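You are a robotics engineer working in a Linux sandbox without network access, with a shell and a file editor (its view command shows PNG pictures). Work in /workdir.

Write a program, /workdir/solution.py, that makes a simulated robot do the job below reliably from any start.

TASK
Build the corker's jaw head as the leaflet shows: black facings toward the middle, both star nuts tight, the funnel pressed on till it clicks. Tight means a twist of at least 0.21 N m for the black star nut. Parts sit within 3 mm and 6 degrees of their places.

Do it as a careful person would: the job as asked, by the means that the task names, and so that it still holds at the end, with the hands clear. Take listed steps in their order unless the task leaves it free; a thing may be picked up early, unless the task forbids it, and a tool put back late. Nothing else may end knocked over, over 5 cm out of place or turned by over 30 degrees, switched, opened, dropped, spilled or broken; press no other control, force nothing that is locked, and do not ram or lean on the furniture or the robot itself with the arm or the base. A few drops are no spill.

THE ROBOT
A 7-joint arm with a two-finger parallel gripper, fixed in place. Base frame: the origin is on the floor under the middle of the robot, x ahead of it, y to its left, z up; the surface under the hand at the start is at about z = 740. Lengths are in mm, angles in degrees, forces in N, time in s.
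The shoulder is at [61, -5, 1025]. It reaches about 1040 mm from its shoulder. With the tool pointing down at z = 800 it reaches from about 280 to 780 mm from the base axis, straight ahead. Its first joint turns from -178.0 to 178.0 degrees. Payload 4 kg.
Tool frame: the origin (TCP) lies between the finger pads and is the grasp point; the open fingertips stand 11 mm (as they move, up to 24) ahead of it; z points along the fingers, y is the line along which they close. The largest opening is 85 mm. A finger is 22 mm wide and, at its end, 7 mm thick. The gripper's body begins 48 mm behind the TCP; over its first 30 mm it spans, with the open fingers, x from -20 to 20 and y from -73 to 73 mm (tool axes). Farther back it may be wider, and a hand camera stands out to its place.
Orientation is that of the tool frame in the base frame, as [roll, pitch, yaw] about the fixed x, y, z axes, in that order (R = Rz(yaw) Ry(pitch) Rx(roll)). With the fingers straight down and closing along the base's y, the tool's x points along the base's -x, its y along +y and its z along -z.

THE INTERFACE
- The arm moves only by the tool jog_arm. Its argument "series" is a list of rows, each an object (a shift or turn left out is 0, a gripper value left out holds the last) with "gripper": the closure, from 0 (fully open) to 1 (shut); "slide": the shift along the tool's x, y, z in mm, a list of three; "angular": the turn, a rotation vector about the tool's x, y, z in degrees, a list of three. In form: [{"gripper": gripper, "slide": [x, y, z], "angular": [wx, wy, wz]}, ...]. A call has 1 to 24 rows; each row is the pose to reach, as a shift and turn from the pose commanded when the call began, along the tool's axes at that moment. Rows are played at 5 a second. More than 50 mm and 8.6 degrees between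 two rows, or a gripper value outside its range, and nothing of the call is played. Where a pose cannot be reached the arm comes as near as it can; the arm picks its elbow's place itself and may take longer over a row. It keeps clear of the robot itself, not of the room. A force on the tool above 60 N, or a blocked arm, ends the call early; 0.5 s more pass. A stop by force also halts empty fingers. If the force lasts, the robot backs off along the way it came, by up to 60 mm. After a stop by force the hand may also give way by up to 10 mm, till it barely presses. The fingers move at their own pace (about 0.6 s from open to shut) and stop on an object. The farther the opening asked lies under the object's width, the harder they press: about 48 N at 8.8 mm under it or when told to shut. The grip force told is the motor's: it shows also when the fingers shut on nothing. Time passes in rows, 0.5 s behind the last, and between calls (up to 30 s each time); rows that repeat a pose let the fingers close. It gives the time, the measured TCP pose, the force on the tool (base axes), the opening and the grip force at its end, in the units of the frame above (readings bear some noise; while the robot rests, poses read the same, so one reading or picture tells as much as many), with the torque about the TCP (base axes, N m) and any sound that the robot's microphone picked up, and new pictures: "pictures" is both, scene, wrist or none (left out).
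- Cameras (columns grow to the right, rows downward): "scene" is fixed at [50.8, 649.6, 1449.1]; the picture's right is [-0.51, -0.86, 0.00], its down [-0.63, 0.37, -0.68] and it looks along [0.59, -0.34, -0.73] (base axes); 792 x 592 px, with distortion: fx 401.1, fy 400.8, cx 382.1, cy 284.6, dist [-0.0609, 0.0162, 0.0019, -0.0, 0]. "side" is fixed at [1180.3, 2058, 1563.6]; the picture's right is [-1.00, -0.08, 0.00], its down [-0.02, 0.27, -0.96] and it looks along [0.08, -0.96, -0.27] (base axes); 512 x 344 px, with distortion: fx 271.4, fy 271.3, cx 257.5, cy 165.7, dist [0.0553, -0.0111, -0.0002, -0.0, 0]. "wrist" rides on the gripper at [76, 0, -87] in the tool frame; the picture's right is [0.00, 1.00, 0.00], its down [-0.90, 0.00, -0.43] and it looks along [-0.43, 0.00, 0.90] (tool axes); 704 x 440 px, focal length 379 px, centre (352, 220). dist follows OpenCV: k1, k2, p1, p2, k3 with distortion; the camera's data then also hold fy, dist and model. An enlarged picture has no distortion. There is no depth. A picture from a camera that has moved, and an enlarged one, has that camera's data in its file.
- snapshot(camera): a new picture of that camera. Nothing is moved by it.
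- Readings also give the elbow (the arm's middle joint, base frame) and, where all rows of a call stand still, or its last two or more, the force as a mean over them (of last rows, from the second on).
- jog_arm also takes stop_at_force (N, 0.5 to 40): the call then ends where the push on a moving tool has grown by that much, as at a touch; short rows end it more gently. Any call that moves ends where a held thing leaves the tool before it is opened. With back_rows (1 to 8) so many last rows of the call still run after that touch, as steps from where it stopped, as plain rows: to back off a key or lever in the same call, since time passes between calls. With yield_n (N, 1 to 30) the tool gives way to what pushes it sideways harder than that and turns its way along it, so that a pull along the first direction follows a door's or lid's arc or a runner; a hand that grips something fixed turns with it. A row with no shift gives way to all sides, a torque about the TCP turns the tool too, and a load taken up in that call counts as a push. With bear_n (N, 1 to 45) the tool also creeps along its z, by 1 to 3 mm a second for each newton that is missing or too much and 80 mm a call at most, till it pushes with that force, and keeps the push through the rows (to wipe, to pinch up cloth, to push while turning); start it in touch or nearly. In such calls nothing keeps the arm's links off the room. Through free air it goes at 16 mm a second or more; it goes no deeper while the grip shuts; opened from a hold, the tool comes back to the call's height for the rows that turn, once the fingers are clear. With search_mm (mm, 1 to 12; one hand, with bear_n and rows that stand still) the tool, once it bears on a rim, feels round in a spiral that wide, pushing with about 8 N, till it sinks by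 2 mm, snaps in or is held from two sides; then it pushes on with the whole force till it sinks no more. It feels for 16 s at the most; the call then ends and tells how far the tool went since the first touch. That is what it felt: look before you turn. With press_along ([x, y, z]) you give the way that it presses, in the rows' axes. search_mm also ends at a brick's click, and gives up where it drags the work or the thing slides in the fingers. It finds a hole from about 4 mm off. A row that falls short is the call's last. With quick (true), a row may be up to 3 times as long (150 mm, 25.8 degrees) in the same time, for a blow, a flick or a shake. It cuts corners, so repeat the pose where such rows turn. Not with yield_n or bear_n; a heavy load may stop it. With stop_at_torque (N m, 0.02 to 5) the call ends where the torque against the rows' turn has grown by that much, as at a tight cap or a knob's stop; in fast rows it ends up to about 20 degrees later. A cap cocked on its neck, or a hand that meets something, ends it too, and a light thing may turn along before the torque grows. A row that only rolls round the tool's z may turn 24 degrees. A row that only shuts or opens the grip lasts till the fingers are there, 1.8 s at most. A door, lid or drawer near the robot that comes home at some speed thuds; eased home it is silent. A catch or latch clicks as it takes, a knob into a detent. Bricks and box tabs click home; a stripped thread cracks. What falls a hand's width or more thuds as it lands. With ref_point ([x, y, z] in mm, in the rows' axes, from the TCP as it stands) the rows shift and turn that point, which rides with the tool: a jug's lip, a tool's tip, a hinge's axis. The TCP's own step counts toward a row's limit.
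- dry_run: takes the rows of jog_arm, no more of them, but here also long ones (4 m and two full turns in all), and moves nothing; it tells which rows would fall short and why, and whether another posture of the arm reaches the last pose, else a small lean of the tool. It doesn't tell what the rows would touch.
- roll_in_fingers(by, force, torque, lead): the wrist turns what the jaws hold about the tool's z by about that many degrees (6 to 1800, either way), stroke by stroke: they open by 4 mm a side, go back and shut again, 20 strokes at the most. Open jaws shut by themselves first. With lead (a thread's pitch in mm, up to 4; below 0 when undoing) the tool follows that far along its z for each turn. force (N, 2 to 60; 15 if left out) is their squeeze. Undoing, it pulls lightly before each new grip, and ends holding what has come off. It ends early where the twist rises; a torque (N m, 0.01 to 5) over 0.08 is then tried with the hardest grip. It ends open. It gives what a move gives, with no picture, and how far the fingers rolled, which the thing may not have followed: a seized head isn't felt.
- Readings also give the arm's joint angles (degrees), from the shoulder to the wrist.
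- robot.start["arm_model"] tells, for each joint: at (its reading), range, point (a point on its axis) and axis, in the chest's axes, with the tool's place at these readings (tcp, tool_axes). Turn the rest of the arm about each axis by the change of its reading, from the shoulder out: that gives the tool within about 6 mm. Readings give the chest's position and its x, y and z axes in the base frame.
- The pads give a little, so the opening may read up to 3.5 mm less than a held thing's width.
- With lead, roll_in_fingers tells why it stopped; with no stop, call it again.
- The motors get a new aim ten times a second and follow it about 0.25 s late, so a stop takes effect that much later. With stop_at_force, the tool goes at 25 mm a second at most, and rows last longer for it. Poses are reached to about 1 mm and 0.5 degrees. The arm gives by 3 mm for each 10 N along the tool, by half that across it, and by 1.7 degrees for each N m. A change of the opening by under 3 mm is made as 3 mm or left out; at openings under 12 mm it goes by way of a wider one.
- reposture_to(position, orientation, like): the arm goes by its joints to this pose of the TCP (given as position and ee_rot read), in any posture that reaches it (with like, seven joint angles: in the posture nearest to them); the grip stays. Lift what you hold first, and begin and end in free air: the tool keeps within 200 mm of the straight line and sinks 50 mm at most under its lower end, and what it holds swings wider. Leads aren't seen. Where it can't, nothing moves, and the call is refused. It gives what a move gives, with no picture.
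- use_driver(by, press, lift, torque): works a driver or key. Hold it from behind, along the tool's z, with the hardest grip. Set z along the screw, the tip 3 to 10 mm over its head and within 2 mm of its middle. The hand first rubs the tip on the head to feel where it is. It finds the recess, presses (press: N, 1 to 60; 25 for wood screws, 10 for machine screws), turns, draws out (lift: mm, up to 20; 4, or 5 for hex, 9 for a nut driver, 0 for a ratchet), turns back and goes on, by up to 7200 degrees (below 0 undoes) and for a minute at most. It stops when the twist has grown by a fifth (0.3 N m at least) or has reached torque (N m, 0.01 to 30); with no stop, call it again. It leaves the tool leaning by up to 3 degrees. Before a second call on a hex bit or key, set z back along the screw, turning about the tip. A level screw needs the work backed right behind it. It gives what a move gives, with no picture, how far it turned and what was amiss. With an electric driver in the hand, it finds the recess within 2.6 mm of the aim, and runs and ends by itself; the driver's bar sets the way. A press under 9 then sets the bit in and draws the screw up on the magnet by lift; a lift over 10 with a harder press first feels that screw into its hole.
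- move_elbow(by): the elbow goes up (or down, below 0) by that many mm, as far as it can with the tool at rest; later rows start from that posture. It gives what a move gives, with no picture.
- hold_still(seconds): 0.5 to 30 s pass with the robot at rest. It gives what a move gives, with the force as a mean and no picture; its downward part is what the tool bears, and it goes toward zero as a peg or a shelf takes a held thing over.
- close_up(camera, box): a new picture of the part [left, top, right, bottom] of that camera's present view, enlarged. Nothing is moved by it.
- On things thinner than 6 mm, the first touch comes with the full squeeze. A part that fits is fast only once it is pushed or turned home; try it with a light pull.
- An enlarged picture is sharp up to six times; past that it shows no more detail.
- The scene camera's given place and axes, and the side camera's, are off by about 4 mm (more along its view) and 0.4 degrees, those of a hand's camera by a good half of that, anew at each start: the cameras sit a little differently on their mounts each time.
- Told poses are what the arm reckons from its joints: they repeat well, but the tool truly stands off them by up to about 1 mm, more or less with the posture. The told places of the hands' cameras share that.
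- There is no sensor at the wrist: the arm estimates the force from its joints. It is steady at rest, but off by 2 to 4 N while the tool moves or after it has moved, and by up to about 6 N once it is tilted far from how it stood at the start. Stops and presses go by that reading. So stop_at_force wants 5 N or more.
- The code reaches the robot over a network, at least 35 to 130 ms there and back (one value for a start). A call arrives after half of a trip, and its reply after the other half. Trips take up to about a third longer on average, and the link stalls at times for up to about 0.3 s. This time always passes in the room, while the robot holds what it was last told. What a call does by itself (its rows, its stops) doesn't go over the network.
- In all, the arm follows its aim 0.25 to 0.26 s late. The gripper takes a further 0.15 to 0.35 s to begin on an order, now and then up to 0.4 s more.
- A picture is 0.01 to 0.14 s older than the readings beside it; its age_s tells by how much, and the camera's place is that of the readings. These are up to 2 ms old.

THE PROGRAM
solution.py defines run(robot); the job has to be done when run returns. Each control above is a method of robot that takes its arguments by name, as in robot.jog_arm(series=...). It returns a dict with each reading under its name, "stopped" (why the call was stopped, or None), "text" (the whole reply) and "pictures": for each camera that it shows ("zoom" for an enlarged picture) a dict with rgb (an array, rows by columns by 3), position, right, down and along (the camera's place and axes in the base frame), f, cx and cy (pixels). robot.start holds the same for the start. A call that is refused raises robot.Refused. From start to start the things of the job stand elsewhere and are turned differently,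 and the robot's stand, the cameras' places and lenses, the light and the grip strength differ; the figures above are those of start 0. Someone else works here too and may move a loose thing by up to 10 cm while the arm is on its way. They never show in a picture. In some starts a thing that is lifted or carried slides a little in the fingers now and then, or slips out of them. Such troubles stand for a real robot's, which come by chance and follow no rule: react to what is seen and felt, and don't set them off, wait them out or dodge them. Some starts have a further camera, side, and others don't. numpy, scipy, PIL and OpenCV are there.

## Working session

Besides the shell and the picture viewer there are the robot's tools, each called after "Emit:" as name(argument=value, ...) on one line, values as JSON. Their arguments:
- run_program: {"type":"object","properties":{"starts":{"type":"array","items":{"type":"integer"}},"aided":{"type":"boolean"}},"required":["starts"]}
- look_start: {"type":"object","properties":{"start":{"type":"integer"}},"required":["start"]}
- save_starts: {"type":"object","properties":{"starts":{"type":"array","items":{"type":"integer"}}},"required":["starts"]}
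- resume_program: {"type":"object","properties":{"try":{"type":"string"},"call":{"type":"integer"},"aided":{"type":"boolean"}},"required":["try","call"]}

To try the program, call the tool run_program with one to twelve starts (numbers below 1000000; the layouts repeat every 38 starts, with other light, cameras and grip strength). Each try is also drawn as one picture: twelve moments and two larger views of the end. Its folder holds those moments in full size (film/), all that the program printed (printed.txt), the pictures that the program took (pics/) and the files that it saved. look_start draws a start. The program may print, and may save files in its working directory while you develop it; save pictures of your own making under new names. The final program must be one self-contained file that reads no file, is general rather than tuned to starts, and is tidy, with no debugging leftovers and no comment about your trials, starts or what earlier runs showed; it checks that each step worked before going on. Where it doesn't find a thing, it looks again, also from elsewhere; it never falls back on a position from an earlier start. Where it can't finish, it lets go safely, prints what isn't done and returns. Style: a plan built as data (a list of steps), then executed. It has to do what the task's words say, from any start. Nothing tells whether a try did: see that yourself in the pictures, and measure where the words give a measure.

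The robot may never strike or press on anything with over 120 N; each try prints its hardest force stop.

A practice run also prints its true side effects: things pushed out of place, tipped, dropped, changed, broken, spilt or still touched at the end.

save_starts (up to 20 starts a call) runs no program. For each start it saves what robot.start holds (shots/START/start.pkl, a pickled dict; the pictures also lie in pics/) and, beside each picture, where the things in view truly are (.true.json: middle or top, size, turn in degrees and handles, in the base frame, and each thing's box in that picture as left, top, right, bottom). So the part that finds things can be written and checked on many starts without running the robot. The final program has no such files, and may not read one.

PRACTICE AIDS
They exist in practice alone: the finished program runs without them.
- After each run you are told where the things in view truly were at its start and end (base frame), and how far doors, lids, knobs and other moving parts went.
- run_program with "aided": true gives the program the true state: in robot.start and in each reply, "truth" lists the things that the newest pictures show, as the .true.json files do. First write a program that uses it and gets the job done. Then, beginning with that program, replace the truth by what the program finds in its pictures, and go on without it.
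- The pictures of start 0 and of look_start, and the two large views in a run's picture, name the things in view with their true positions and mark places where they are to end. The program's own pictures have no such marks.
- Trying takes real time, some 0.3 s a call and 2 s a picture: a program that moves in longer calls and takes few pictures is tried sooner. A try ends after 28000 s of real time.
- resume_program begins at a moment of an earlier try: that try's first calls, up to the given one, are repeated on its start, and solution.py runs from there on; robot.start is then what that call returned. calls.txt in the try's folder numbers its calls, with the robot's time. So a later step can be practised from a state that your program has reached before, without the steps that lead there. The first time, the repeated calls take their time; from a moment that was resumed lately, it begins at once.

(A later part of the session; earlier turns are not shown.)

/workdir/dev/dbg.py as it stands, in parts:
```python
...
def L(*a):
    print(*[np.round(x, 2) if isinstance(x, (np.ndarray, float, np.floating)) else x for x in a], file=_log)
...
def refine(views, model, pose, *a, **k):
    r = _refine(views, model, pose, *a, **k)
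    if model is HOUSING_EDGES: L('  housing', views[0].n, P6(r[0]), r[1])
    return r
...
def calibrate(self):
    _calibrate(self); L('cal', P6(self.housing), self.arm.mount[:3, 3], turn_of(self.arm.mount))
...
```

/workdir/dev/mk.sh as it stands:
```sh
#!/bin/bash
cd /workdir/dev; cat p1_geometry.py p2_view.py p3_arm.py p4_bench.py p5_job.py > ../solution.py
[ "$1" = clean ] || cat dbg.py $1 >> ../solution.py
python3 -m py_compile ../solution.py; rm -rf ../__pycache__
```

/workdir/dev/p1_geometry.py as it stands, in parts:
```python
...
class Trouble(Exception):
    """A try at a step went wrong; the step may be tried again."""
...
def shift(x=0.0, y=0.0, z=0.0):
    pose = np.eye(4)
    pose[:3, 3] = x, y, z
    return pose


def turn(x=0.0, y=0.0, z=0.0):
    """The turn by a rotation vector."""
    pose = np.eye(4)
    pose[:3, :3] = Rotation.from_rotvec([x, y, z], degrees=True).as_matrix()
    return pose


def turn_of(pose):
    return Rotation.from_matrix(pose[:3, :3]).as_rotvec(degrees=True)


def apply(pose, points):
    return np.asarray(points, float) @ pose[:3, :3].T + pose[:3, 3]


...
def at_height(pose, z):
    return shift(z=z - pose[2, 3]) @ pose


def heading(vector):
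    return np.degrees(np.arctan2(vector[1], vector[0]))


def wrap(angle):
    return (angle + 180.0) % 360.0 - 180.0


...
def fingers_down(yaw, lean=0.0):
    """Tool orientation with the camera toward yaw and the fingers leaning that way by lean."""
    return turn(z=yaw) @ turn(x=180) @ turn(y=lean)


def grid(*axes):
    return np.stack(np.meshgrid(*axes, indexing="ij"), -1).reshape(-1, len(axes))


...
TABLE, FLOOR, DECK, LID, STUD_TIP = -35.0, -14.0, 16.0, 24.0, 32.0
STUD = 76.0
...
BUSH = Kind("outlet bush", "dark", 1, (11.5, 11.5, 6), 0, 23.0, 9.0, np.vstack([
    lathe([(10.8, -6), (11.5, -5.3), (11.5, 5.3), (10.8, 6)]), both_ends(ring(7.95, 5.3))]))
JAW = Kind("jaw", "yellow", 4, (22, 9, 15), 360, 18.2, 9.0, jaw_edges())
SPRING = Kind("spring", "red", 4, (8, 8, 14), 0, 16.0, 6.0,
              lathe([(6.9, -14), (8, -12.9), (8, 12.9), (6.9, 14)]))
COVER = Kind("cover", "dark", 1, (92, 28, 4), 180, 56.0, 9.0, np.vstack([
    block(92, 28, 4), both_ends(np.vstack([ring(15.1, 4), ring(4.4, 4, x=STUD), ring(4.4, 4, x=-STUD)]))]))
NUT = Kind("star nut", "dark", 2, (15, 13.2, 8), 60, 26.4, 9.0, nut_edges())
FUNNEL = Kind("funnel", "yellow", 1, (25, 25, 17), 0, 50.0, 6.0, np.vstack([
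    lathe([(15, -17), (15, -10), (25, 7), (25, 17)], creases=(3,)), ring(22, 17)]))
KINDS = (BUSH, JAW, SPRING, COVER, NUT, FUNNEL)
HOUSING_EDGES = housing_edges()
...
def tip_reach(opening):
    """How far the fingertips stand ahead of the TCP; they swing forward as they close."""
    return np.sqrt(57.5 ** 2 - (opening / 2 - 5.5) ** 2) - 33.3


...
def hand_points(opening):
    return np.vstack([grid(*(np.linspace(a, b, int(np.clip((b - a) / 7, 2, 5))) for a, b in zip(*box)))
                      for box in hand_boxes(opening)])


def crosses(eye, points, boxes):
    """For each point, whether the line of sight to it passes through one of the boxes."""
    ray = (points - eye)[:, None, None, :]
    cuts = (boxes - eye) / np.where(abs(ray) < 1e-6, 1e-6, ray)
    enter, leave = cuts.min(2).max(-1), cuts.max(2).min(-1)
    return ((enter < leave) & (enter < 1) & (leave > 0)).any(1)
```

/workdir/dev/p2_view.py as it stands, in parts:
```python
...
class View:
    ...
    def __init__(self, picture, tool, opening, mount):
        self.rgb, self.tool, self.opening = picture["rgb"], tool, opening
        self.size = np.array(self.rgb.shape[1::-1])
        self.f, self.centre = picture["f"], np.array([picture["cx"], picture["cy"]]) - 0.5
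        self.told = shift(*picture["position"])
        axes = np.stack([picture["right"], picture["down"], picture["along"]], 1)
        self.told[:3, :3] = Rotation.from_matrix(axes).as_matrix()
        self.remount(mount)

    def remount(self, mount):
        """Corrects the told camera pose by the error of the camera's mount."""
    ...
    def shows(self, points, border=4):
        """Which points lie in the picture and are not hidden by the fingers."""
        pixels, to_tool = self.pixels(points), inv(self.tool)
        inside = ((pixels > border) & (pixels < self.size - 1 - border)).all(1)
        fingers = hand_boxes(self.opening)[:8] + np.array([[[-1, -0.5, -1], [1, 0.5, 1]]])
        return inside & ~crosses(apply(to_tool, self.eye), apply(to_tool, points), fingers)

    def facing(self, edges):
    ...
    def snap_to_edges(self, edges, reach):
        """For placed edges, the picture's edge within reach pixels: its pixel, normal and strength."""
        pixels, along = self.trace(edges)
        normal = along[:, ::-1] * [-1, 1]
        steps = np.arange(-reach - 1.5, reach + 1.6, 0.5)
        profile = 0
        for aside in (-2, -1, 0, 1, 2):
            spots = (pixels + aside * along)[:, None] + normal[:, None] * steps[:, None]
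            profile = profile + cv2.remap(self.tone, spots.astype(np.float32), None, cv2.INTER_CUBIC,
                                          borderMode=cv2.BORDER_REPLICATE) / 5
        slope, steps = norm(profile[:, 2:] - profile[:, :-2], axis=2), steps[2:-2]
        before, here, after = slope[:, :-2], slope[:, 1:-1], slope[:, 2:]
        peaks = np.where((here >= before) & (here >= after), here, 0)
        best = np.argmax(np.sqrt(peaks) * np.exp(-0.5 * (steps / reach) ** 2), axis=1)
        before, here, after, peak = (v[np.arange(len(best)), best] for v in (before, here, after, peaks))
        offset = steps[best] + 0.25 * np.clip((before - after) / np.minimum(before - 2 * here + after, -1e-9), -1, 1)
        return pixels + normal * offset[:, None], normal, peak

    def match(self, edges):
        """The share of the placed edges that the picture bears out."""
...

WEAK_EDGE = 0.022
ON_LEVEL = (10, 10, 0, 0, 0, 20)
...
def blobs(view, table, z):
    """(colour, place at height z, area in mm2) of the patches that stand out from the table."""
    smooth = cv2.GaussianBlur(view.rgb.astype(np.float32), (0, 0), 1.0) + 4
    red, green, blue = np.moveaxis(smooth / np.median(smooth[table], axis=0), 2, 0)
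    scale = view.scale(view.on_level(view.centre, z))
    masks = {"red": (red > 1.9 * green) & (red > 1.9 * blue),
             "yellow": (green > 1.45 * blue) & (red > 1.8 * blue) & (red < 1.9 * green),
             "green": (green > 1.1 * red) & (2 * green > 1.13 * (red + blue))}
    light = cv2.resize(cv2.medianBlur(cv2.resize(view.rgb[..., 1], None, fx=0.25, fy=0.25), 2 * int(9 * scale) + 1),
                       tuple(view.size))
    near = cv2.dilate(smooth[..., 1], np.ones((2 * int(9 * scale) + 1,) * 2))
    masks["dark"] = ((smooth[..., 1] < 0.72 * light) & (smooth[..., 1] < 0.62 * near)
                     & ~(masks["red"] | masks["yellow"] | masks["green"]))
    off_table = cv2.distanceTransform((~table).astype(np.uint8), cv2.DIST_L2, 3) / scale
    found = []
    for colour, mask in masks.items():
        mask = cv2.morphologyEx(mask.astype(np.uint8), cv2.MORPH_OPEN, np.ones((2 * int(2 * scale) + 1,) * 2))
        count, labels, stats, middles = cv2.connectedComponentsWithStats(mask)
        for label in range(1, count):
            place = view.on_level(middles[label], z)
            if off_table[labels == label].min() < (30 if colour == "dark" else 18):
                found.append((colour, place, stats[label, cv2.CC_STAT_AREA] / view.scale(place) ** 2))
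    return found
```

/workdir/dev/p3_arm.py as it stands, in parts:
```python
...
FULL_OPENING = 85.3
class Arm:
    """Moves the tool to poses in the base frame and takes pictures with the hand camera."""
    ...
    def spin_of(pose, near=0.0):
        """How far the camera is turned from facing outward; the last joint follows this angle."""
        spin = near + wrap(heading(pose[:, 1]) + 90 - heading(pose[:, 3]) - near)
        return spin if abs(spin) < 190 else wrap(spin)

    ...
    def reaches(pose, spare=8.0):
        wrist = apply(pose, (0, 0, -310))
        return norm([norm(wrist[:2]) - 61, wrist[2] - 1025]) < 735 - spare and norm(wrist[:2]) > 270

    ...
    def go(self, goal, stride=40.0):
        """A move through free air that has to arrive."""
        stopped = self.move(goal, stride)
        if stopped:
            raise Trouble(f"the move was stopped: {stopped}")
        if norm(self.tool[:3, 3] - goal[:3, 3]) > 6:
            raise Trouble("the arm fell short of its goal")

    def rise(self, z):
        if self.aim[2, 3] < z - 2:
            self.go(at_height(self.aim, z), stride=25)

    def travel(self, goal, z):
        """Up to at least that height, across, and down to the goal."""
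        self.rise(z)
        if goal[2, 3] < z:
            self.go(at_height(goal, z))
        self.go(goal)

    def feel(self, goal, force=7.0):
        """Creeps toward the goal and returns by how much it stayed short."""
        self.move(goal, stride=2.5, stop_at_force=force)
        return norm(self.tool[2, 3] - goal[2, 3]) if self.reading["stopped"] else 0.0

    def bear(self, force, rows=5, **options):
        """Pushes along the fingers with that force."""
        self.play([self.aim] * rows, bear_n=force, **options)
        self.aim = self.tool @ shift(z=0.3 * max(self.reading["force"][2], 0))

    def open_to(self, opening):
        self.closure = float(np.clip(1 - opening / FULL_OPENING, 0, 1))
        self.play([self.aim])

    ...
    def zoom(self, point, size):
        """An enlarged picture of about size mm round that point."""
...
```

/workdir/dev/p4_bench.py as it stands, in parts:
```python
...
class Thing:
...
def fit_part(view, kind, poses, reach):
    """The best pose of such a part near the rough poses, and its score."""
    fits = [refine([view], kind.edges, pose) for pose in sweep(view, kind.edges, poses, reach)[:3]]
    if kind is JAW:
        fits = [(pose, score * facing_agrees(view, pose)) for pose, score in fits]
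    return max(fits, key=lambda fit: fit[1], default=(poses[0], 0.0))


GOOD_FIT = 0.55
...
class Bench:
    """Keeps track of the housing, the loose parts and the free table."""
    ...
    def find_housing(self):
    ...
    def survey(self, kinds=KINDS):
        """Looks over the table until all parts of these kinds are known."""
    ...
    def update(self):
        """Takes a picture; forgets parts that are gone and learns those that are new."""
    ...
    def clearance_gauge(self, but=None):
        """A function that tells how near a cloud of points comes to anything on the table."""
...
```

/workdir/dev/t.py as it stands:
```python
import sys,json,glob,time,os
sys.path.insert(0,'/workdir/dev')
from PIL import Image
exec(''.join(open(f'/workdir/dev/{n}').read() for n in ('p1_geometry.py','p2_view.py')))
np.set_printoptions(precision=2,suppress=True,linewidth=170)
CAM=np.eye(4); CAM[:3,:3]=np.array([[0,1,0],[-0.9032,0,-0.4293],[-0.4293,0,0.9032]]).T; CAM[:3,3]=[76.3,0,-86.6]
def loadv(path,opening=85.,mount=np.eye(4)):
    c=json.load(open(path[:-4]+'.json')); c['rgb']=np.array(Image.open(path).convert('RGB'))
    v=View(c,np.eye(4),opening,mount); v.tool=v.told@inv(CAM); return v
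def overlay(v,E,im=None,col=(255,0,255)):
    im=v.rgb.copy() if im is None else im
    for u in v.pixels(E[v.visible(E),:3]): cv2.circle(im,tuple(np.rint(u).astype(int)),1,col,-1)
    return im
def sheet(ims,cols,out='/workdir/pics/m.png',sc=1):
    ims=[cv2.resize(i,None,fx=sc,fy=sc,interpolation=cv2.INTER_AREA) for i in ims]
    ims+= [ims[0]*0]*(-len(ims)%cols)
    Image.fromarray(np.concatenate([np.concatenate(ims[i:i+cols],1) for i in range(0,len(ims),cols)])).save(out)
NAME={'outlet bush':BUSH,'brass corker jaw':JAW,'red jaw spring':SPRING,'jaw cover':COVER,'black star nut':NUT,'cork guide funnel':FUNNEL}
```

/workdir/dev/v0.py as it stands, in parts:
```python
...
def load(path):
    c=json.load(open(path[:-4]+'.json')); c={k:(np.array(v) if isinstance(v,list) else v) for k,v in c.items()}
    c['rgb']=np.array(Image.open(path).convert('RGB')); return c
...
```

View /workdir/start0/pics/000_scene.png

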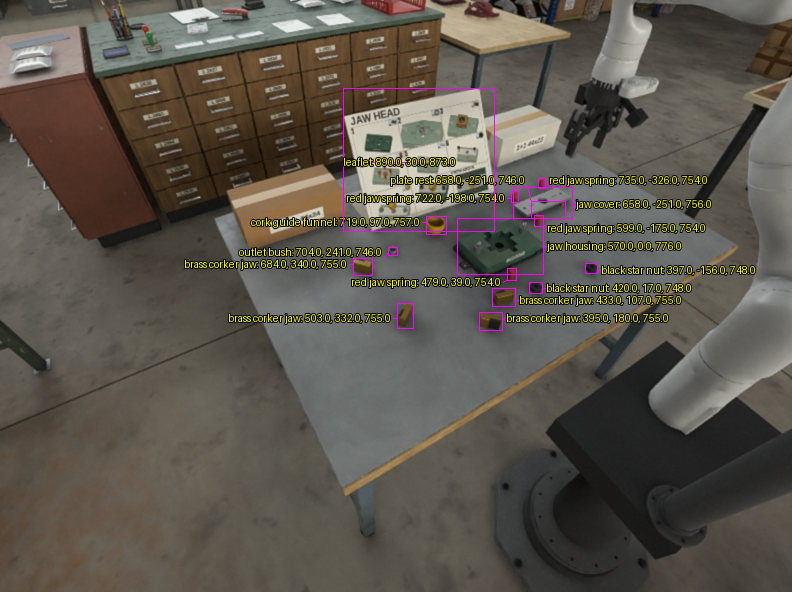

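```bash
cd /workdir; ls pics | head -50; ls runs; ls runs/009_start2 runs/009_start2/pics | head -70; cat runs/009_start2/log.txt | grep -v '^   \.' | head -40
```

```text
leaf0.png
leaf1.png
leaf2.png
m.png
m2.png
sc0.png
sc1.png
wr.png
002_start0
003_start0
004_start0
005_start0
006_start11
007_start13
008_start0
008_start1
008_start11
008_start12
008_start15
008_start2
008_start3
008_start4
008_start5
008_start6
008_start7
008_start9
009_start12
009_start2
009_start3
runs/009_start2:
calls.txt
film
film.png
log.txt
pics
printed.txt
solution.py
views.json

runs/009_start2/pics:
000_scene.json
000_scene.png
000_side.json
000_side.png
000_wrist.json
000_wrist.png
002_wrist.json
002_wrist.png
005_wrist.json
005_wrist.png
015_zoom.json
015_zoom.png
017_zoom.json
017_zoom.png
020_zoom.json
020_zoom.png
022_zoom.json
022_zoom.png
024_zoom.json
024_zoom.png
027_zoom.json
027_zoom.png
032_wrist.json
032_wrist.png
033_zoom.json
033_zoom.png
034_zoom.json
034_zoom.png
035_zoom.json
035_zoom.png
036_zoom.json
036_zoom.png
037_zoom.json
037_zoom.png
038_zoom.json
038_zoom.png
040_wrist.json
040_wrist.png
041_zoom.json
041_zoom.png
042_zoom.json
042_zoom.png
043_zoom.json
043_zoom.png
046_wrist.json
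046_wrist.png
047_zoom.json
047_zoom.png
048_zoom.json
048_zoom.png
049_zoom.json
049_zoom.png
050_zoom.json
050_zoom.png
052_wrist.json
052_wrist.png
053_zoom.json
053_zoom.png
054_zoom.json
  housing 4 [618.04  47.96 770.12   0.01   0.  ] 0.94
cal [619.91  50.02 775.26   0.14   0.  ] [-1.24  0.33 -5.54] [ 0.03 -0.01 -0.16]
  fit 27 funnel [476.67 360.15 757.26  16.4    0.  ] 0.74
  fit 28 jaw [570.59 303.99 755.26 159.63   0.  ] 0.96
  fit 28 funnel [572.61 296.76 757.26  -4.1    0.  ] 0.32
  fit 29 star nut [251.89 -13.4  748.26   6.57   0.  ] 0.8
  fit 30 cover [287.57  52.43 756.26  89.99   0.  ] 0.73
  fit 30 star nut [293.79  53.94 748.26  -3.11   0.  ] 0.71
  fit 31 outlet bush [ 590.02 -183.72  746.26    0.36    0.  ] 0.47
  fit 31 cover [ 592.75 -175.62  756.26   72.04    0.  ] 0.97
  fit 31 star nut [ 592.88 -184.29  748.26   -6.72    0.  ] 0.46
  fit 32 outlet bush [ 536.56 -227.99  746.26    1.06    0.  ] 0.22
  fit 35 cover [293.97 240.71 756.26  44.33   0.  ] 0.48
  fit 35 star nut [288.58 220.47 748.26  48.25   0.  ] 0.74
  fit 36 outlet bush [291.34 270.76 746.26  -5.99   0.  ] 0.43
  fit 36 star nut [288.72 279.3  748.26  30.87   0.  ] 0.5
  fit 37 outlet bush [298.06 190.3  746.26   8.     0.  ] 0.44
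  fit 37 star nut [289.59 177.92 748.26  48.99   0.  ] 0.44
  fit 40 jaw [771.47 178.26 755.26 123.76   0.  ] 0.91
  fit 41 jaw [634.99 223.07 755.26 170.71   0.  ] 0.7
  fit 42 outlet bush [699.93 350.25 746.26   0.12   0.  ] 0.97
  fit 42 star nut [699.44 355.46 748.26  52.61   0.  ] 0.52
  fit 43 outlet bush [290.83 311.22 746.26  -0.37   0.  ] 0.36
  fit 46 jaw [ 734.37   57.34  755.26 -120.3     0.  ] 0.97
  fit 47 spring [ 681.74 -261.49  754.26   -0.29    0.  ] 1.0
  fit 48 spring [809.7   53.75 754.26  -0.46   0.  ] 1.0
  fit 49 spring [715.77 -63.56 754.26  -2.27   0.  ] 1.0
  fit 50 cover [ 695.01 -154.35  756.26   -0.64    0.  ] 0.41
  fit 50 star nut [ 695.7  -161.62  748.26    8.8     0.  ] 0.75
  fit 51 outlet bush [746.23 -17.48 746.26  -2.66   0.  ] 0.59
  fit 51 cover [744.98 -11.57 756.26  15.91   0.  ] 0.45
  fit 51 star nut [746.98 -13.61 748.26  24.47   0.  ] 0.86
  fit 54 spring [ 751.79 -306.41  754.26    0.26    0.  ] 1.0
THING funnel [476.67 360.15 757.26  16.4    0.  ]
THING jaw [570.59 303.99 755.26 159.63   0.  ]
THING star nut [251.89 -13.4  748.26   6.57   0.  ]
THING cover [287.57  52.43 756.26  89.99   0.  ]
THING cover [ 592.75 -175.62  756.26   72.04    0.  ]
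THING star nut [288.58 220.47 748.26  48.25   0.  ]
THING jaw [771.47 178.26 755.26 123.76   0.  ]
```

```bash
cd /workdir; python3 -c "
from PIL import Image
for n in ('leaf0','leaf1','leaf2'): print(Image.open(f'pics/{n}.png').size)"; ls runs/002_start0/pics runs/003_start0/pics | head -60
```

```text
(2112, 440)
(2112, 440)
(2112, 440)
runs/002_start0/pics:
000_scene.json
000_scene.png
000_side.json
000_side.png
000_wrist.json
000_wrist.png
001_zoom.json
001_zoom.png
002_zoom.json
002_zoom.png
003_zoom.json
003_zoom.png
004_zoom.json
004_zoom.png
005_zoom.json
005_zoom.png
006_zoom.json
006_zoom.png
007_wrist.json
007_wrist.png
008_scene.json
008_scene.png
008_wrist.json
008_wrist.png
009_zoom.json
009_zoom.png
010_zoom.json
010_zoom.png
011_zoom.json
011_zoom.png
012_zoom.json
012_zoom.png

runs/003_start0/pics:
000_scene.json
000_scene.png
000_side.json
000_side.png
000_wrist.json
000_wrist.png
002_wrist.json
002_wrist.png
004_zoom.json
004_zoom.png
005_zoom.json
005_zoom.png
006_zoom.json
006_zoom.png
007_zoom.json
007_zoom.png
008_zoom.json
008_zoom.png
009_zoom.json
009_zoom.png
010_zoom.json
010_zoom.png
011_zoom.json
011_zoom.png
012_zoom.json
```

View /workdir/pics/leaf0.png

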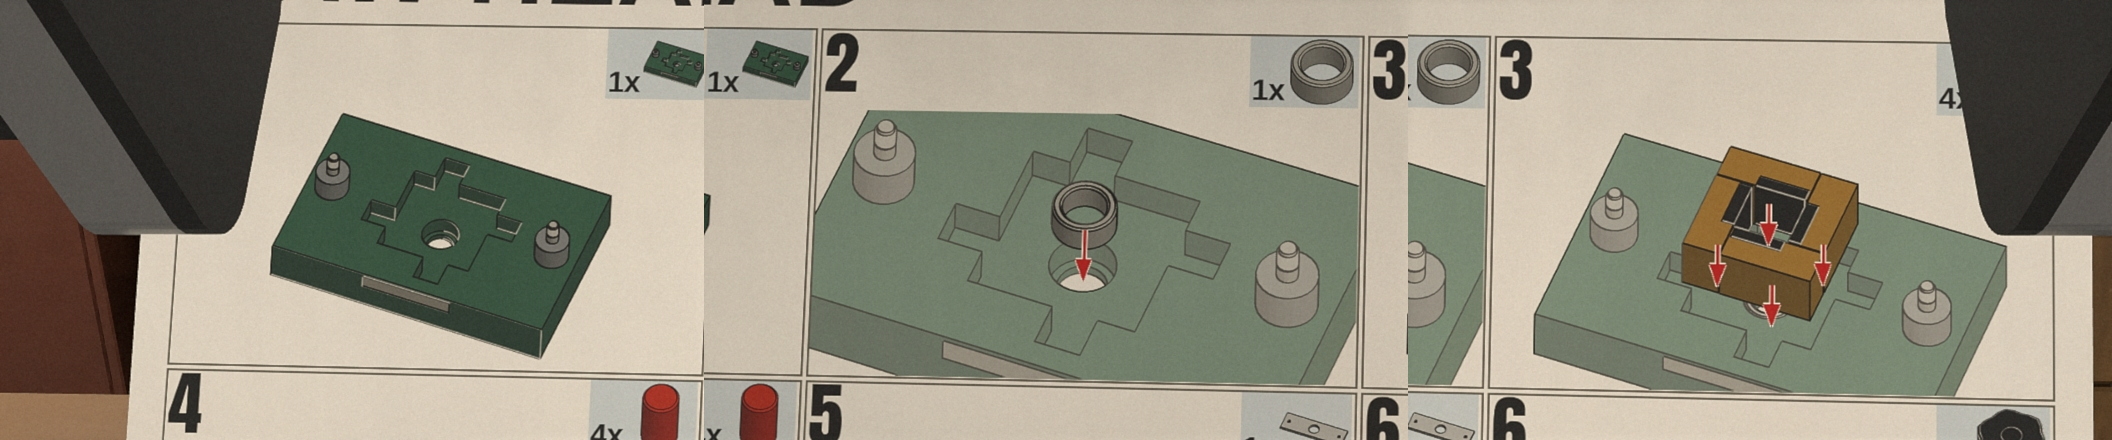

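```bash
cd /workdir; python3 - <<'E'
import json,glob,numpy as np
f=glob.glob('shots/0/pics/*scene*.true.json')[0]; d=json.load(open(f)); print(type(d), (d if isinstance(d,list) else d)[0] if isinstance(d,list) else list(d.items())[:1])
for s in range(20):
    T={}
    for f in glob.glob(f'shots/{s}/pics/*.true.json'):
        d=json.load(open(f)); d=d if isinstance(d,list) else d['things']
        for t in d:
            p=t.get('middle') or t.get('top'); T[(t['name'],tuple(np.round(p)))]=t
    out=[]
    for (n,p),t in T.items():
        r=np.hypot(*p[:2]); az=np.degrees(np.arctan2(p[1],p[0]))
        if n in('jaw cover',) or (r>775 and n in ('outlet bush','brass corker jaw','red jaw spring','black star nut','cork guide funnel')):
            y=t.get('turn'); y=y if np.isscalar(y) else y[-1]
            out.append(f"{n.split()[-1]}:{r:.0f}"+(f"/{(y-az+90)%180-90:.0f}" if n in('jaw cover','brass corker jaw') else ''))
    print(s,' '.join(sorted(out)))
E
```

```text
<class 'dict'> [('time_s', 0.0)]AttributeError: 'NoneType' object has no attribute 'rint'

The above exception was the direct cause of the following exception:

Traceback (most recent call last):
  File "<stdin>", line 8, in <module>
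TypeError: loop of ufunc does not support argument 0 of type NoneType which has no callable rint method
```

```bash
cd /workdir; head -c 900 shots/0/pics/000_scene.true.json; echo; head -c 500 runs/008_start0/truth.json
```

```text
{"time_s": 0.0, "things": [{"name": "outlet bush", "centre": [704.0, 241.0, 746.0], "size": [23.0, 23.0, 12.0], "yaw": 126.0, "tilt": 0, "foot_top_z": [740.0, 752.0], "box": [388, 247, 397, 255]}, {"name": "brass corker jaw", "centre": [503.0, 332.0, 755.0], "size": [44.0, 18.0, 30.0], "yaw": 124.0, "tilt": 0, "foot_top_z": [740.0, 770.0], "box": [397, 303, 413, 328]}, {"name": "red jaw spring", "centre": [735.0, -326.0, 754.0], "size": [16.0, 16.0, 28.0], "yaw": 149.0, "tilt": 0, "foot_top_z": [740.0, 768.0], "box": [538, 178, 545, 188]}, {"name": "brass corker jaw", "centre": [395.0, 180.0, 755.0], "size": [44.0, 18.0, 30.0], "yaw": -136.0, "tilt": 0, "foot_top_z": [740.0, 770.0], "box": [479, 312, 502, 330]}, {"name": "red jaw spring", "centre": [722.0, -198.0, 754.0], "size": [16.0, 16.0, 28.0], "yaw": 32.0, "tilt": 0, "foot_top_z": [740.0, 768.0], "box": [511, 191, 518, 202]}, {"nam
[{"name": "outlet bush", "centre": [704.0, 241.0, 746.0], "size": [23.0, 23.0, 12.0], "yaw": 126.0, "tilt": 0, "foot_top_z": [740.0, 752.0]}, {"name": "brass corker jaw", "centre": [503.0, 332.0, 755.0], "size": [44.0, 18.0, 30.0], "yaw": 124.0, "tilt": 0, "foot_top_z": [740.0, 770.0]}, {"name": "red jaw spring", "centre": [735.0, -326.0, 754.0], "size": [16.0, 16.0, 28.0], "yaw": 149.0, "tilt": 0, "foot_top_z": [740.0, 768.0]}, {"name": "brass corker jaw", "centre": [395.0, 180.0, 755.0], "size
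```

```bash
cd /workdir; python3 - <<'E'
import json,glob,numpy as np
for s in range(20):
    T={}
    for f in glob.glob(f'shots/{s}/pics/*.true.json'):
        for t in json.load(open(f))['things']:
            if 'centre' in t: T[(t['name'],tuple(t['centre']))]=t
    out=[]
    for (n,p),t in T.items():
        r=np.hypot(*p[:2]); az=np.degrees(np.arctan2(p[1],p[0]))
        if n in('jaw cover',) or (r>775 and n in ('outlet bush','brass corker jaw','red jaw spring','black star nut','cork guide funnel')):
            y=t.get('yaw')
            out.append(f"{n.split()[-1]}:{r:.0f}"+(f"/{(y-az+90)%180-90:.0f}" if n in('jaw cover','brass corker jaw') else ''))
    print(s,' '.join(sorted(out)))
E
```

```text
0 cover:704/-69 spring:804
1 cover:747/-71 jaw:858/28
2 bush:782 cover:616/88 jaw:789/-69 spring:811 spring:811
3 cover:659/-48 jaw:822/-14 jaw:828/46 jaw:954/-24 spring:790
4 cover:715/-58
5 cover:736/71
6 cover:664/-74 jaw:776/52 jaw:799/80 jaw:833/35
7 cover:651/80 jaw:830/19
8 cover:660/-79 jaw:792/-53 jaw:888/-75
9 cover:650/-74 jaw:809/4 spring:776
10 cover:660/-79
11 bush:855 cover:666/-86 funnel:787 jaw:793/-65
12 cover:681/-49 jaw:788/-30
13 cover:618/-63 jaw:824/51
14 bush:803 cover:752/77 jaw:787/32 spring:796
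15 cover:746/-51 funnel:783 jaw:866/72
16 cover:659/-52 jaw:775/-40 nut:843 spring:790
17 cover:658/-50
18 cover:711/78 funnel:793
19 cover:726/89 jaw:779/-69 jaw:818/-25 jaw:820/34 spring:848
```

```bash
cd /workdir/dev; python3 - <<'E'
import re
s=open('p2_view.py').read()
s=s.replace('''        self.remount(mount)

    def remount''','''        self.blockers = []              # (pose, half size) of boxes that hide what lies behind them
        self.remount(mount)

    def remount''')
s=s.replace('''        """Which points lie in the picture and are not hidden by the fingers."""''','''        """Which points lie in the picture and are hidden neither by the fingers nor by a blocker."""''')
s=s.replace('''        return inside & ~crosses(apply(to_tool, self.eye), apply(to_tool, points), fingers)
''','''        for local, boxes in [(to_tool, fingers)] + [(inv(pose), np.array([[-half, half]]))
                                                    for pose, half in self.blockers]:
            inside &= ~crosses(apply(local, self.eye), apply(local, points), boxes)
        return inside
''')
s=s.replace('''        steps = np.arange(-reach - 1.5, reach + 1.6, 0.5)
''','''        steps = np.arange(-reach - 7.5, reach + 7.6, 0.5)
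''')
s=s.replace('''        peaks = np.where((here >= before) & (here >= after), here, 0)
''','''        peaks = np.where((here >= before) & (here >= after) & (abs(steps) < reach + 0.6), here, 0)
''')
s=s.replace('''        return pixels + normal * offset[:, None], normal, peak
''','''        grain = np.percentile(slope, 35, axis=1)
        return pixels + normal * offset[:, None], normal, peak - 2 * grain
''')
s=s.replace("WEAK_EDGE = 0.022","WEAK_EDGE = 0.012")
s=s.replace('''    found = []
    for colour, mask in masks.items():''','''    border = cv2.convexHull(cv2.findNonZero(table.astype(np.uint8)))
    found = []
    for colour, mask in masks.items():''')
s=s.replace('''            if off_table[labels == label].min() < (30 if colour == "dark" else 18):''','''            within = colour != "dark" or cv2.pointPolygonTest(border, tuple(middles[label]), True) > 8 * scale
            if within and off_table[labels == label].min() < (30 if colour == "dark" else 18):''')
open('p2_view.py','w').write(s)
E
cat > /workdir/dev/e1.py <<'E'
# re-score the zoom fits of a run offline
exec(open('/workdir/dev/t.py').read())
exec(open('/workdir/dev/p3_arm.py').read()); exec(open('/workdir/dev/p4_bench.py').read())
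KN={k.name:k for k in KINDS}
import re
for run in sys.argv[1:]:
    V=json.load(open(run+'/views.json')); pics=sorted(p for p in glob.glob(run+'/pics/*.png') if not p.split('/')[-1].startswith('000'))
    byn={v['n']:(v,p) for v,p in zip(V,pics)}
    for l in open(run+'/log.txt'):
        m=re.match(r'\s+fit (\d+) (.*?) \[(.*)\] (.*)',l)
        if not m: continue
        v,p=byn[int(m[1])]; k=KN[m[2]]; q=np.array(m[3].split(),float)
        view=loadv(p,v['opening'],np.array(v['mount']))
        pose,sc=fit_part(view,k,[shift(*q[:3])@turn(z=q[3])],3)
        if sc>0.3 or float(m[4])>0.5: print(m[1],k.name,q[:2].round(),m[4],'->',round(sc,2),end=' | ')
    print('\n')
E
cd /workdir; python3 dev/e1.py runs/009_start2 runs/009_start3 runs/009_start12
```

```text
27 funnel [477. 360.] 0.74 -> 0.62 | 28 jaw [571. 304.] 0.96 -> 0.96 | 29 star nut [252. -13.] 0.8 -> 0.47 | 30 cover [288.  52.] 0.73 -> 0.45 | 30 star nut [294.  54.] 0.71 -> 0.41 | 31 outlet bush [ 590. -184.] 0.47 -> 0.35 | 31 cover [ 593. -176.] 0.97 -> 0.97 | 31 star nut [ 593. -184.] 0.46 -> 0.35 | 35 star nut [289. 220.] 0.74 -> 0.33 | 36 star nut [289. 279.] 0.5 -> 0.31 | 37 outlet bush [298. 190.] 0.44 -> 0.35 | 37 star nut [290. 178.] 0.44 -> 0.38 | 40 jaw [771. 178.] 0.91 -> 0.91 | 41 jaw [635. 223.] 0.7 -> 0.66 | 42 outlet bush [700. 350.] 0.97 -> 0.97 | 42 star nut [699. 355.] 0.52 -> 0.38 | 46 jaw [734.  57.] 0.97 -> 0.96 | 47 spring [ 682. -261.] 1.0 -> 1.0 | 48 spring [810.  54.] 1.0 -> 1.0 | 49 spring [716. -64.] 1.0 -> 1.0 | 50 cover [ 695. -154.] 0.41 -> 0.3 | 50 star nut [ 696. -162.] 0.75 -> 0.68 | 51 outlet bush [746. -17.] 0.59 -> 0.39 | 51 cover [745. -12.] 0.45 -> 0.31 | 51 star nut [747. -14.] 0.86 -> 0.72 | 54 spring [ 752. -306.] 1.0 -> 1.0 | 

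27 jaw [417. 267.] 0.69 -> 0.65 | 28 spring [516. 276.] 1.0 -> 1.0 | 29 spring [480. -68.] 1.0 -> 1.0 | 30 cover [287.  -5.] 0.4 -> 0.37 | 31 cover [287.  52.] 0.43 -> 0.37 | 32 outlet bush [495. 157.] 0.93 -> 0.89 | 32 star nut [500. 157.] 0.36 -> 0.32 | 42 funnel [567. 451.] 0.99 -> 1.0 | 43 jaw [594. 569.] 0.83 -> 0.71 | 44 star nut [729. 117.] 0.94 -> 0.76 | 48 spring [790. -23.] 1.0 -> 1.0 | 49 spring [681.  24.] 1.0 -> 1.0 | 50 cover [ 650. -106.] 0.87 -> 0.87 | 50 star nut [ 648. -113.] 0.4 -> 0.41 | 54 star nut [ 698. -310.] 0.96 -> 0.94 | 67 jaw [819. 116.] 1.0 -> 1.0 | 69 outlet bush [900.  68.] 0.36 -> 0.34 | 69 star nut [898.  66.] 0.35 -> 0.34 | 70 star nut [888. -24.] 0.33 -> 0.32 | 73 outlet bush [901. 265.] 0.41 -> 0.39 | 76 jaw [820. 487.] 0.85 -> 0.84 | 77 outlet bush [905. 251.] 0.39 -> 0.42 | 77 star nut [907. 252.] 0.47 -> 0.48 | 

27 funnel [328. 170.] 0.67 -> 0.63 | 28 jaw [544. 237.] 0.72 -> 0.75 | 29 spring [ 437. -277.] 1.0 -> 1.0 | 30 outlet bush [458.  48.] 0.3 -> 0.33 | 30 star nut [460.  50.] 0.81 -> 0.74 | 36 jaw [761. 198.] 0.8 -> 0.72 | 37 jaw [594. 338.] 0.92 -> 0.9 | 38 spring [671. 106.] 1.0 -> 1.0 | 41 jaw [702. -42.] 0.78 -> 0.68 | 42 spring [755.  47.] 1.0 -> 1.0 | 43 star nut [ 703. -216.] 0.83 -> 0.7 | 44 outlet bush [676.  30.] 0.87 -> 0.8 | 48 spring [ 529. -358.] 1.0 -> 1.0 | 49 cover [ 620. -280.] 0.95 -> 0.95 | 49 star nut [ 620. -279.] 0.49 -> 0.35 | 
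```

```bash
cd /workdir/dev; cat > p5_job.py <<'E'


# ---------------------------------------------------------------- the plan

@dataclass(frozen=True, eq=False)
class Step:
    name: str
    kind: Kind
    seat: np.ndarray    # the part's final pose in the housing's frame
    entry: float        # how far over its seat it first meets something
    depth: float        # how far the fingertips reach down its sides
    offset: float       # where they hold it, along its x
    finish: str         # the method of Builder that brings it home


PLAN = [
    Step("outlet bush into the bore", BUSH, shift(z=FLOOR - 6), 12, 5.5, 0, "sink"),
    *(Step(f"jaw {k + 1} into the pocket", JAW, turn(z=90 * k) @ shift(22.25, 9.25, FLOOR + 15) @ turn(z=-90),
           30, 12, 9.25, "nest") for k in range(4)),
    *(Step(f"spring {k + 1} into its slot", SPRING, turn(z=90 * k) @ shift(40, 9, FLOOR + 14), 30, 10.5, 4.5, "drop_in")
      for k in range(4)),
    Step("cover onto the studs", COVER, shift(z=DECK + 4) @ turn(z=90), 16, 7, 0, "drop_in"),
    *(Step(f"star nut {k + 1} tight", NUT, shift(0, y, LID + 8), 8, 12, 0, "screw")
      for k, y in enumerate((STUD, -STUD))),
    Step("funnel pressed into the cover", FUNNEL, shift(z=LID + 10), 7, 12, 0, "snap"),
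]


# ---------------------------------------------------------------- picking

@dataclass
class Grasp:
    tool: np.ndarray
    width: float
    opening: float
    upright: bool       # held as its step needs it


class Picker:
    """Brings a part into the fingers."""

    def __init__(self, arm, bench):
        self.arm, self.bench = arm, bench
        self.held = None                # Thing, its pose in the tool's frame

    def tool_at(self, pose, kind, yaw, lean, width, depth, offset):
        """The tool's pose that holds a part standing at that pose."""
        sine = np.sin(np.radians(lean))
        tips = max(kind.half[2] - depth, 1.5 + 11 * sine - kind.half[2] - (12 if kind is COVER else 0))
        return pose @ turn(z=yaw) @ shift(offset, 0, tips) @ fingers_down(0, lean) @ shift(z=-tip_reach(width))

    def grasps(self, step, thing):
        """(cost, grasp) for the ways to take that part, upright ones first."""
        kind, pose = thing.kind, thing.pose
        own = heading(pose[:, 0])
        yaws = np.arange(0, 360, {0: 15, 360: 180}.get(kind.period, kind.period))
        options = []
        for yaw in yaws:
            for side in ((1, -1) if kind is SPRING else (1,)):
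                offset = step.offset * (np.cos(np.radians(yaw)) if kind is JAW else side)
                tool = self.tool_at(pose, kind, yaw, 0, kind.width, step.depth, offset)
                there = self.seat_tool(step, inv(tool) @ pose)
                spins = abs(self.arm.spin_of(tool)), abs(self.arm.spin_of(there))
                cost = spins[0] / 4 + max(spins[0] - 140, 0) * 3 + max(spins[1] - 120, 0) + 10 * (offset > 0) * (kind is SPRING)
                options.append((cost, Grasp(tool, kind.width, 0, True)))
        ways = [(yaw, kind.width, 0) for yaw in yaws]
        if kind is JAW:
            ways = [(yaw + skew, 2 * kind.half[yaw % 180 == 0], abs(skew)) for yaw in range(0, 360, 90)
                    for skew in (0, -10, 10, -20, 20)]
        for yaw, width, skew in ways:
            spin = abs(wrap(own + yaw - heading(pose[:, 3])))
            for lean in range(0, 65, 5):
                if spin < 70 or lean == 0 and spin < 150:
                    tool = self.tool_at(pose, kind, yaw, lean, width, 1.3 * kind.half[2], 0)
                    options.append((300 + lean + 2 * skew + spin / 10, Grasp(tool, width, 0, False)))
        return sorted(options, key=lambda option: option[0])

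    def seat_tool(self, step, held):
        """The tool's pose that sets a part, held like that, on its seat."""
        kind, seat = step.kind, self.bench.housing @ step.seat
        if kind is SPRING:
            yaws = [0 if held[0, 3] < 0 else 180]
        elif kind is JAW:
            return seat @ inv(held)
        else:
            yaws = [0, 180]
        own = heading(inv(held)[:, 1]) + 90
        tools = [seat @ turn(z=yaw - own) @ inv(held) for yaw in yaws]
        return min(tools, key=lambda tool: abs(self.arm.spin_of(tool) + 20))

    def plan_grasp(self, step, thing):
        gauge = self.bench.clearance_gauge(but=thing)
        best = None
        for cost, grasp in self.grasps(step, thing):
            if best and cost > best[0]:
                break
            if not (self.arm.reaches(grasp.tool) and self.arm.reaches(shift(z=60) @ grasp.tool)):
                continue
            for extra in (22, 10):
                opening = min(grasp.width + extra, FULL_OPENING)
                points = apply(grasp.tool, hand_points(opening))
                room = min(gauge(points), points[:, 2].min() - self.bench.table + 8)
                total = cost + (22 - extra) + 30 * max(8 - room, 0)
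                if room > 0 and (not best or total < best[0]):
                    best = total, Grasp(grasp.tool, grasp.width, opening, grasp.upright)
        if not best:
            raise Trouble(f"the {thing.kind.name} cannot be reached")
        return best[1]

    def choose(self, kind):
        bench = self.bench
        if not any(thing.kind is kind for thing in bench.things):
            bench.survey([kind])
        things = [thing for thing in bench.things if thing.kind is kind]
        if not things:
            raise Trouble(f"no {kind.name} was found")
        return min(things, key=lambda thing: norm(thing.pose[:2, 3]))

    def hover(self, grasp):
        tips = apply(grasp.tool, hand_points(grasp.opening))[:, 2].min()
        return shift(z=self.bench.table + 46 - tips) @ grasp.tool

    def approach(self, step):
        """Stands over a part of that kind, freshly seen, and returns it with its grasp."""
        arm, bench = self.arm, self.bench
        for _ in range(5):
            thing = self.choose(step.kind)
            grasp = self.plan_grasp(step, thing)
            arm.closure = 1 - grasp.opening / FULL_OPENING
            hover = self.hover(grasp)
            arm.travel(hover, hover[2, 3] + 55)
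            view = arm.zoom(thing.pose[:3, 3], 50 + max(thing.kind.half))
            pose, score = fit_part(view, thing.kind, [thing.pose @ turn(z=yaw) for yaw in (0, -4, 4)], 8)
            if score >= GOOD_FIT:
                grasp.tool = shift(*(pose - thing.pose)[:3, 3]) @ grasp.tool if not thing.kind.period \
                    else pose @ inv(thing.pose) @ grasp.tool
                thing.pose = pose if thing.kind.period else shift(*(pose - thing.pose)[:3, 3]) @ thing.pose
                return thing, grasp
            bench.things.remove(thing)
            arm.open_to(FULL_OPENING)
            arm.rise(hover[2, 3] + 90)
            bench.update()
        raise Trouble(f"the {step.kind.name} is never where it was seen")

    def take(self, thing, grasp):
        arm, bench, kind = self.arm, self.bench, thing.kind
        arm.go(self.hover(grasp))
        if arm.feel(grasp.tool, 10) > 2:
            raise Trouble(f"the fingers met something beside the {kind.name}")
        arm.open_to(grasp.width - kind.squeeze)
        bench.things.remove(thing)
        if not -4.5 < arm.opening - grasp.width < 2.5:
            raise Trouble(f"the {kind.name} is not well gripped")
        self.held = Thing(kind, inv(arm.tool) @ thing.pose)
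        self.held.pose[1, 3] = 0
        arm.rise(arm.aim[2, 3] + 60)

    def free_spot(self, kind):
        """The bare place nearest to the hand where a part can be set down and taken again."""
        bench = self.bench
        gauge = bench.clearance_gauge()
        ring = grid((-50, -25, 0, 25, 50), (-50, -25, 0, 25, 50), (bench.table + 5,))
        spots = [apply(turn(z=bearing), (radius, 0, 0)) for radius in range(500, 730, 20) for bearing in range(-50, 60, 2)]
        spots.sort(key=lambda spot: norm(spot[:2] - self.arm.tool[:2, 3]))
        return max(spots, key=lambda spot: min(gauge(ring + spot), 15))

    def set_down(self):
        """Stands the held part on a free spot."""
        arm, bench, kind = self.arm, self.bench, self.held.kind
        spot = self.free_spot(kind)
        pose = arm.tool @ self.held.pose
        yaw = heading(pose[:, 0]) + heading(spot) - heading(pose[:, 3])
        pose = shift(spot[0], spot[1], bench.table + kind.half[2]) @ turn(z=yaw)
        tool = pose @ inv(self.held.pose)
        arm.travel(shift(z=12) @ tool, tool[2, 3] + 90)
        arm.feel(shift(z=-1.5) @ tool, 6)
        self.release(arm.opening + 14)
        bench.things.append(Thing(kind, pose))
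        arm.rise(tool[2, 3] + 60)

    def release(self, opening):
        self.arm.open_to(opening)
        self.held = None

    def fetch(self, step):
        for _ in range(3):
            thing, grasp = self.approach(step)
            self.take(thing, grasp)
            if grasp.upright:
                return
            self.set_down()
        raise Trouble(f"the {step.kind.name} could not be brought near")


# ---------------------------------------------------------------- building

class Builder:
    def __init__(self, robot):
        self.arm = Arm(robot)
        self.bench = Bench(self.arm)
        self.picker = Picker(self.arm, self.bench)
        self.done = []

    def seat(self, step):
        return self.bench.housing @ step.seat

    def sight(self, step):
        """Carries the part over its seat and measures how it sits in the fingers; returns the tool's goal."""
        arm, bench, picker = self.arm, self.bench, self.picker
        goal = picker.seat_tool(step, picker.held.pose)
        arm.travel(shift(z=step.entry + 6) @ goal, bench.housing[2, 3] + 90 + step.kind.half[2])
        part = arm.tool @ picker.held.pose
        view = arm.zoom(part[:3, 3] - 10 * Z, 85 if step.kind is not COVER else 130)
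        view.blockers = [(self.seat(other), np.array(other.kind.half) - 0.5) for other in self.done]
        doubt = (3, 1, 2, 0.5, 2, 1 if step.kind.period else 0)
        part, score = refine([view], step.kind.edges, part, doubt, arm.tool)
        L('  inhand', view.n, (inv(arm.tool) @ part)[:3, 3] - picker.held.pose[:3, 3], turn_of(inv(arm.tool) @ part @ inv(picker.held.pose)), score)
        view.blockers.append((part, np.array(step.kind.half) + 0.5))
        housing, score = refine([view], HOUSING_EDGES, bench.housing, (1.5, 1.5, 0, 0, 0, 0.5))
        L('  hoff', (housing - bench.housing)[:3, 3], turn_of(housing @ inv(bench.housing))[2], score)
        picker.held.pose = inv(arm.tool) @ part
        return housing @ inv(bench.housing) @ picker.seat_tool(step, picker.held.pose)

    def lower(self, goal, slack=2.0):
        arm = self.arm
        short = arm.feel(shift(z=-1) @ goal, 8) - 1
        L('  short', short, (arm.tool - goal)[:3, 3])
        if short > slack:
            arm.bear(12, search_mm=3)
            arm.feel(at_height(arm.aim, goal[2, 3] - 1), 8)
            L('  after search', (arm.tool - goal)[:3, 3])
            if arm.tool[2, 3] - goal[2, 3] > slack:
                raise Trouble("the part does not go down")

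    def sink(self, step, goal):
        self.arm.go(shift(z=step.entry + 2) @ goal)
        self.lower(shift(z=step.depth + 0.5) @ goal)
        self.picker.release(step.kind.width + 6)

    def nest(self, step, goal):
        self.drop_in(step, goal)

    def drop_in(self, step, goal):
        self.arm.go(shift(z=step.entry + 2) @ goal)
        self.lower(goal)
        self.picker.release(step.kind.width + 5)

    def screw(self, step, goal):
        arm = self.arm
        arm.go(shift(z=step.entry + 2) @ goal)
        short = arm.feel(goal, 6)
        L('  short', short, (arm.tool - goal)[:3, 3])
        for _ in range(4):
            arm.reading = arm.robot.roll_in_fingers(by=1800, force=15, torque=0.3, lead=1.25)
            arm.aim = arm.tool
            L('  height', arm.tool[2, 3] - goal[2, 3])
            if arm.reading["stopped"]: break
        self.picker.release(step.kind.width + 14)

    def snap(self, step, goal):
        arm = self.arm
        arm.go(shift(z=step.entry + 4) @ goal)
        short = arm.feel(shift(z=-3) @ goal, 6)
        L('  short', short, (arm.tool - goal)[:3, 3])
        arm.bear(30, rows=10)
        L('  height', arm.tool[2, 3] - goal[2, 3])
        self.picker.release(step.kind.width + 14)

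    def check(self, step):
        arm = self.arm
        seat = self.seat(step)
        arm.rise(seat[2, 3] + step.kind.half[2] + 55)
        view = arm.zoom(seat[:3, 3], 100)
        top = step.kind.edges[step.kind.edges[:, 2] > step.kind.half[2] - 1.5]
        pose, score = refine([view], top, seat, (3, 3, 3, 0, 0, 3))
        L('  check', view.n, (pose - seat)[:3, 3], turn_of(inv(seat) @ pose), score)

    def build(self, step):
        L('STEP', step.name)
        self.picker.fetch(step)
        getattr(self, step.finish)(step, self.sight(step))
        self.check(step)
        self.bench.wanted[step.kind] -= 1
        self.done.append(step)


def run(robot):
    builder = Builder(robot)
    bench = builder.bench
    bench.find_housing(); bench.calibrate(); bench.survey()
    try:
        for step in PLAN:
            builder.build(step)
    except Trouble as e:
        print(step.name, e)
    builder.arm.rise(950)
E
./mk.sh
```

```text
(no output)
```

Emit:
run_program(starts=[0])

```text
start 0: the program ran to its end; ended at 182 s after 121 calls; force stops 0; side effects: jaw block0 is still touched; picture: runs/010_start0/film.png
truly, at the start (base frame, mm): outlet bush middle [704.0, 241.0, 746.0], turned 126.0 degrees; brass corker jaw middle [503.0, 332.0, 755.0], turned 124.0 degrees; red jaw spring middle [735.0, -326.0, 754.0], turned 149.0 degrees; brass corker jaw middle [395.0, 180.0, 755.0], turned -136.0 degrees; red jaw spring middle [722.0, -198.0, 754.0], turned 32.0 degrees; brass corker jaw middle [433.0, 107.0, 755.0], turned 76.0 degrees; red jaw spring middle [599.0, -175.0, 754.0], turned -77.0 degrees; brass corker jaw middle [684.0, 340.0, 755.0], turned 39.0 degrees; red jaw spring middle [479.0, 39.0, 754.0], turned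 42.0 degrees; jaw cover middle [658.0, -251.0, 756.0], turned -90.0 degrees; black star nut middle [420.0, 17.0, 748.0], turned 64.0 degrees; black star nut middle [397.0, -156.0, 748.0], turned -119.0 degrees; cork guide funnel middle [719.0, 97.0, 757.0], turned -28.0 degrees; jaw housing middle [570.0, 0.0, 776.0], turned -90.0 degrees; plate rest middle [658.0, -251.0, 746.0], turned -90.0 degrees; leaflet middle [890.0, 30.0, 873.0], turned -93.0 degrees
truly, at the end (base frame, mm): outlet bush middle [571.0, 0.0, 763.0], turned 104.0 degrees; brass corker jaw middle [552.0, -8.0, 924.0], turned 90.0 degrees; brass corker jaw middle [593.0, 10.0, 776.0], turned -90.0 degrees; brass corker jaw middle [561.0, 22.0, 776.0], turned 0.0 degrees; red jaw spring middle [599.0, -175.0, 754.0], turned -77.0 degrees; brass corker jaw middle [684.0, 340.0, 755.0], turned 39.0 degrees; red jaw spring middle [479.0, 39.0, 754.0], turned 42.0 degrees; jaw cover middle [658.0, -251.0, 756.0], turned -90.0 degrees; black star nut middle [420.0, 17.0, 748.0], turned 64.0 degrees; black star nut middle [397.0, -156.0, 748.0], turned -119.0 degrees; cork guide funnel middle [719.0, 97.0, 757.0], turned -28.0 degrees; jaw housing middle [571.0, 0.0, 776.0], turned -90.0 degrees; plate rest middle [658.0, -251.0, 746.0], turned -90.0 degrees; leaflet middle [890.0, 30.0, 873.0], turned -93.0 degrees
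jaw 3 into the pocket the part does not go down
```

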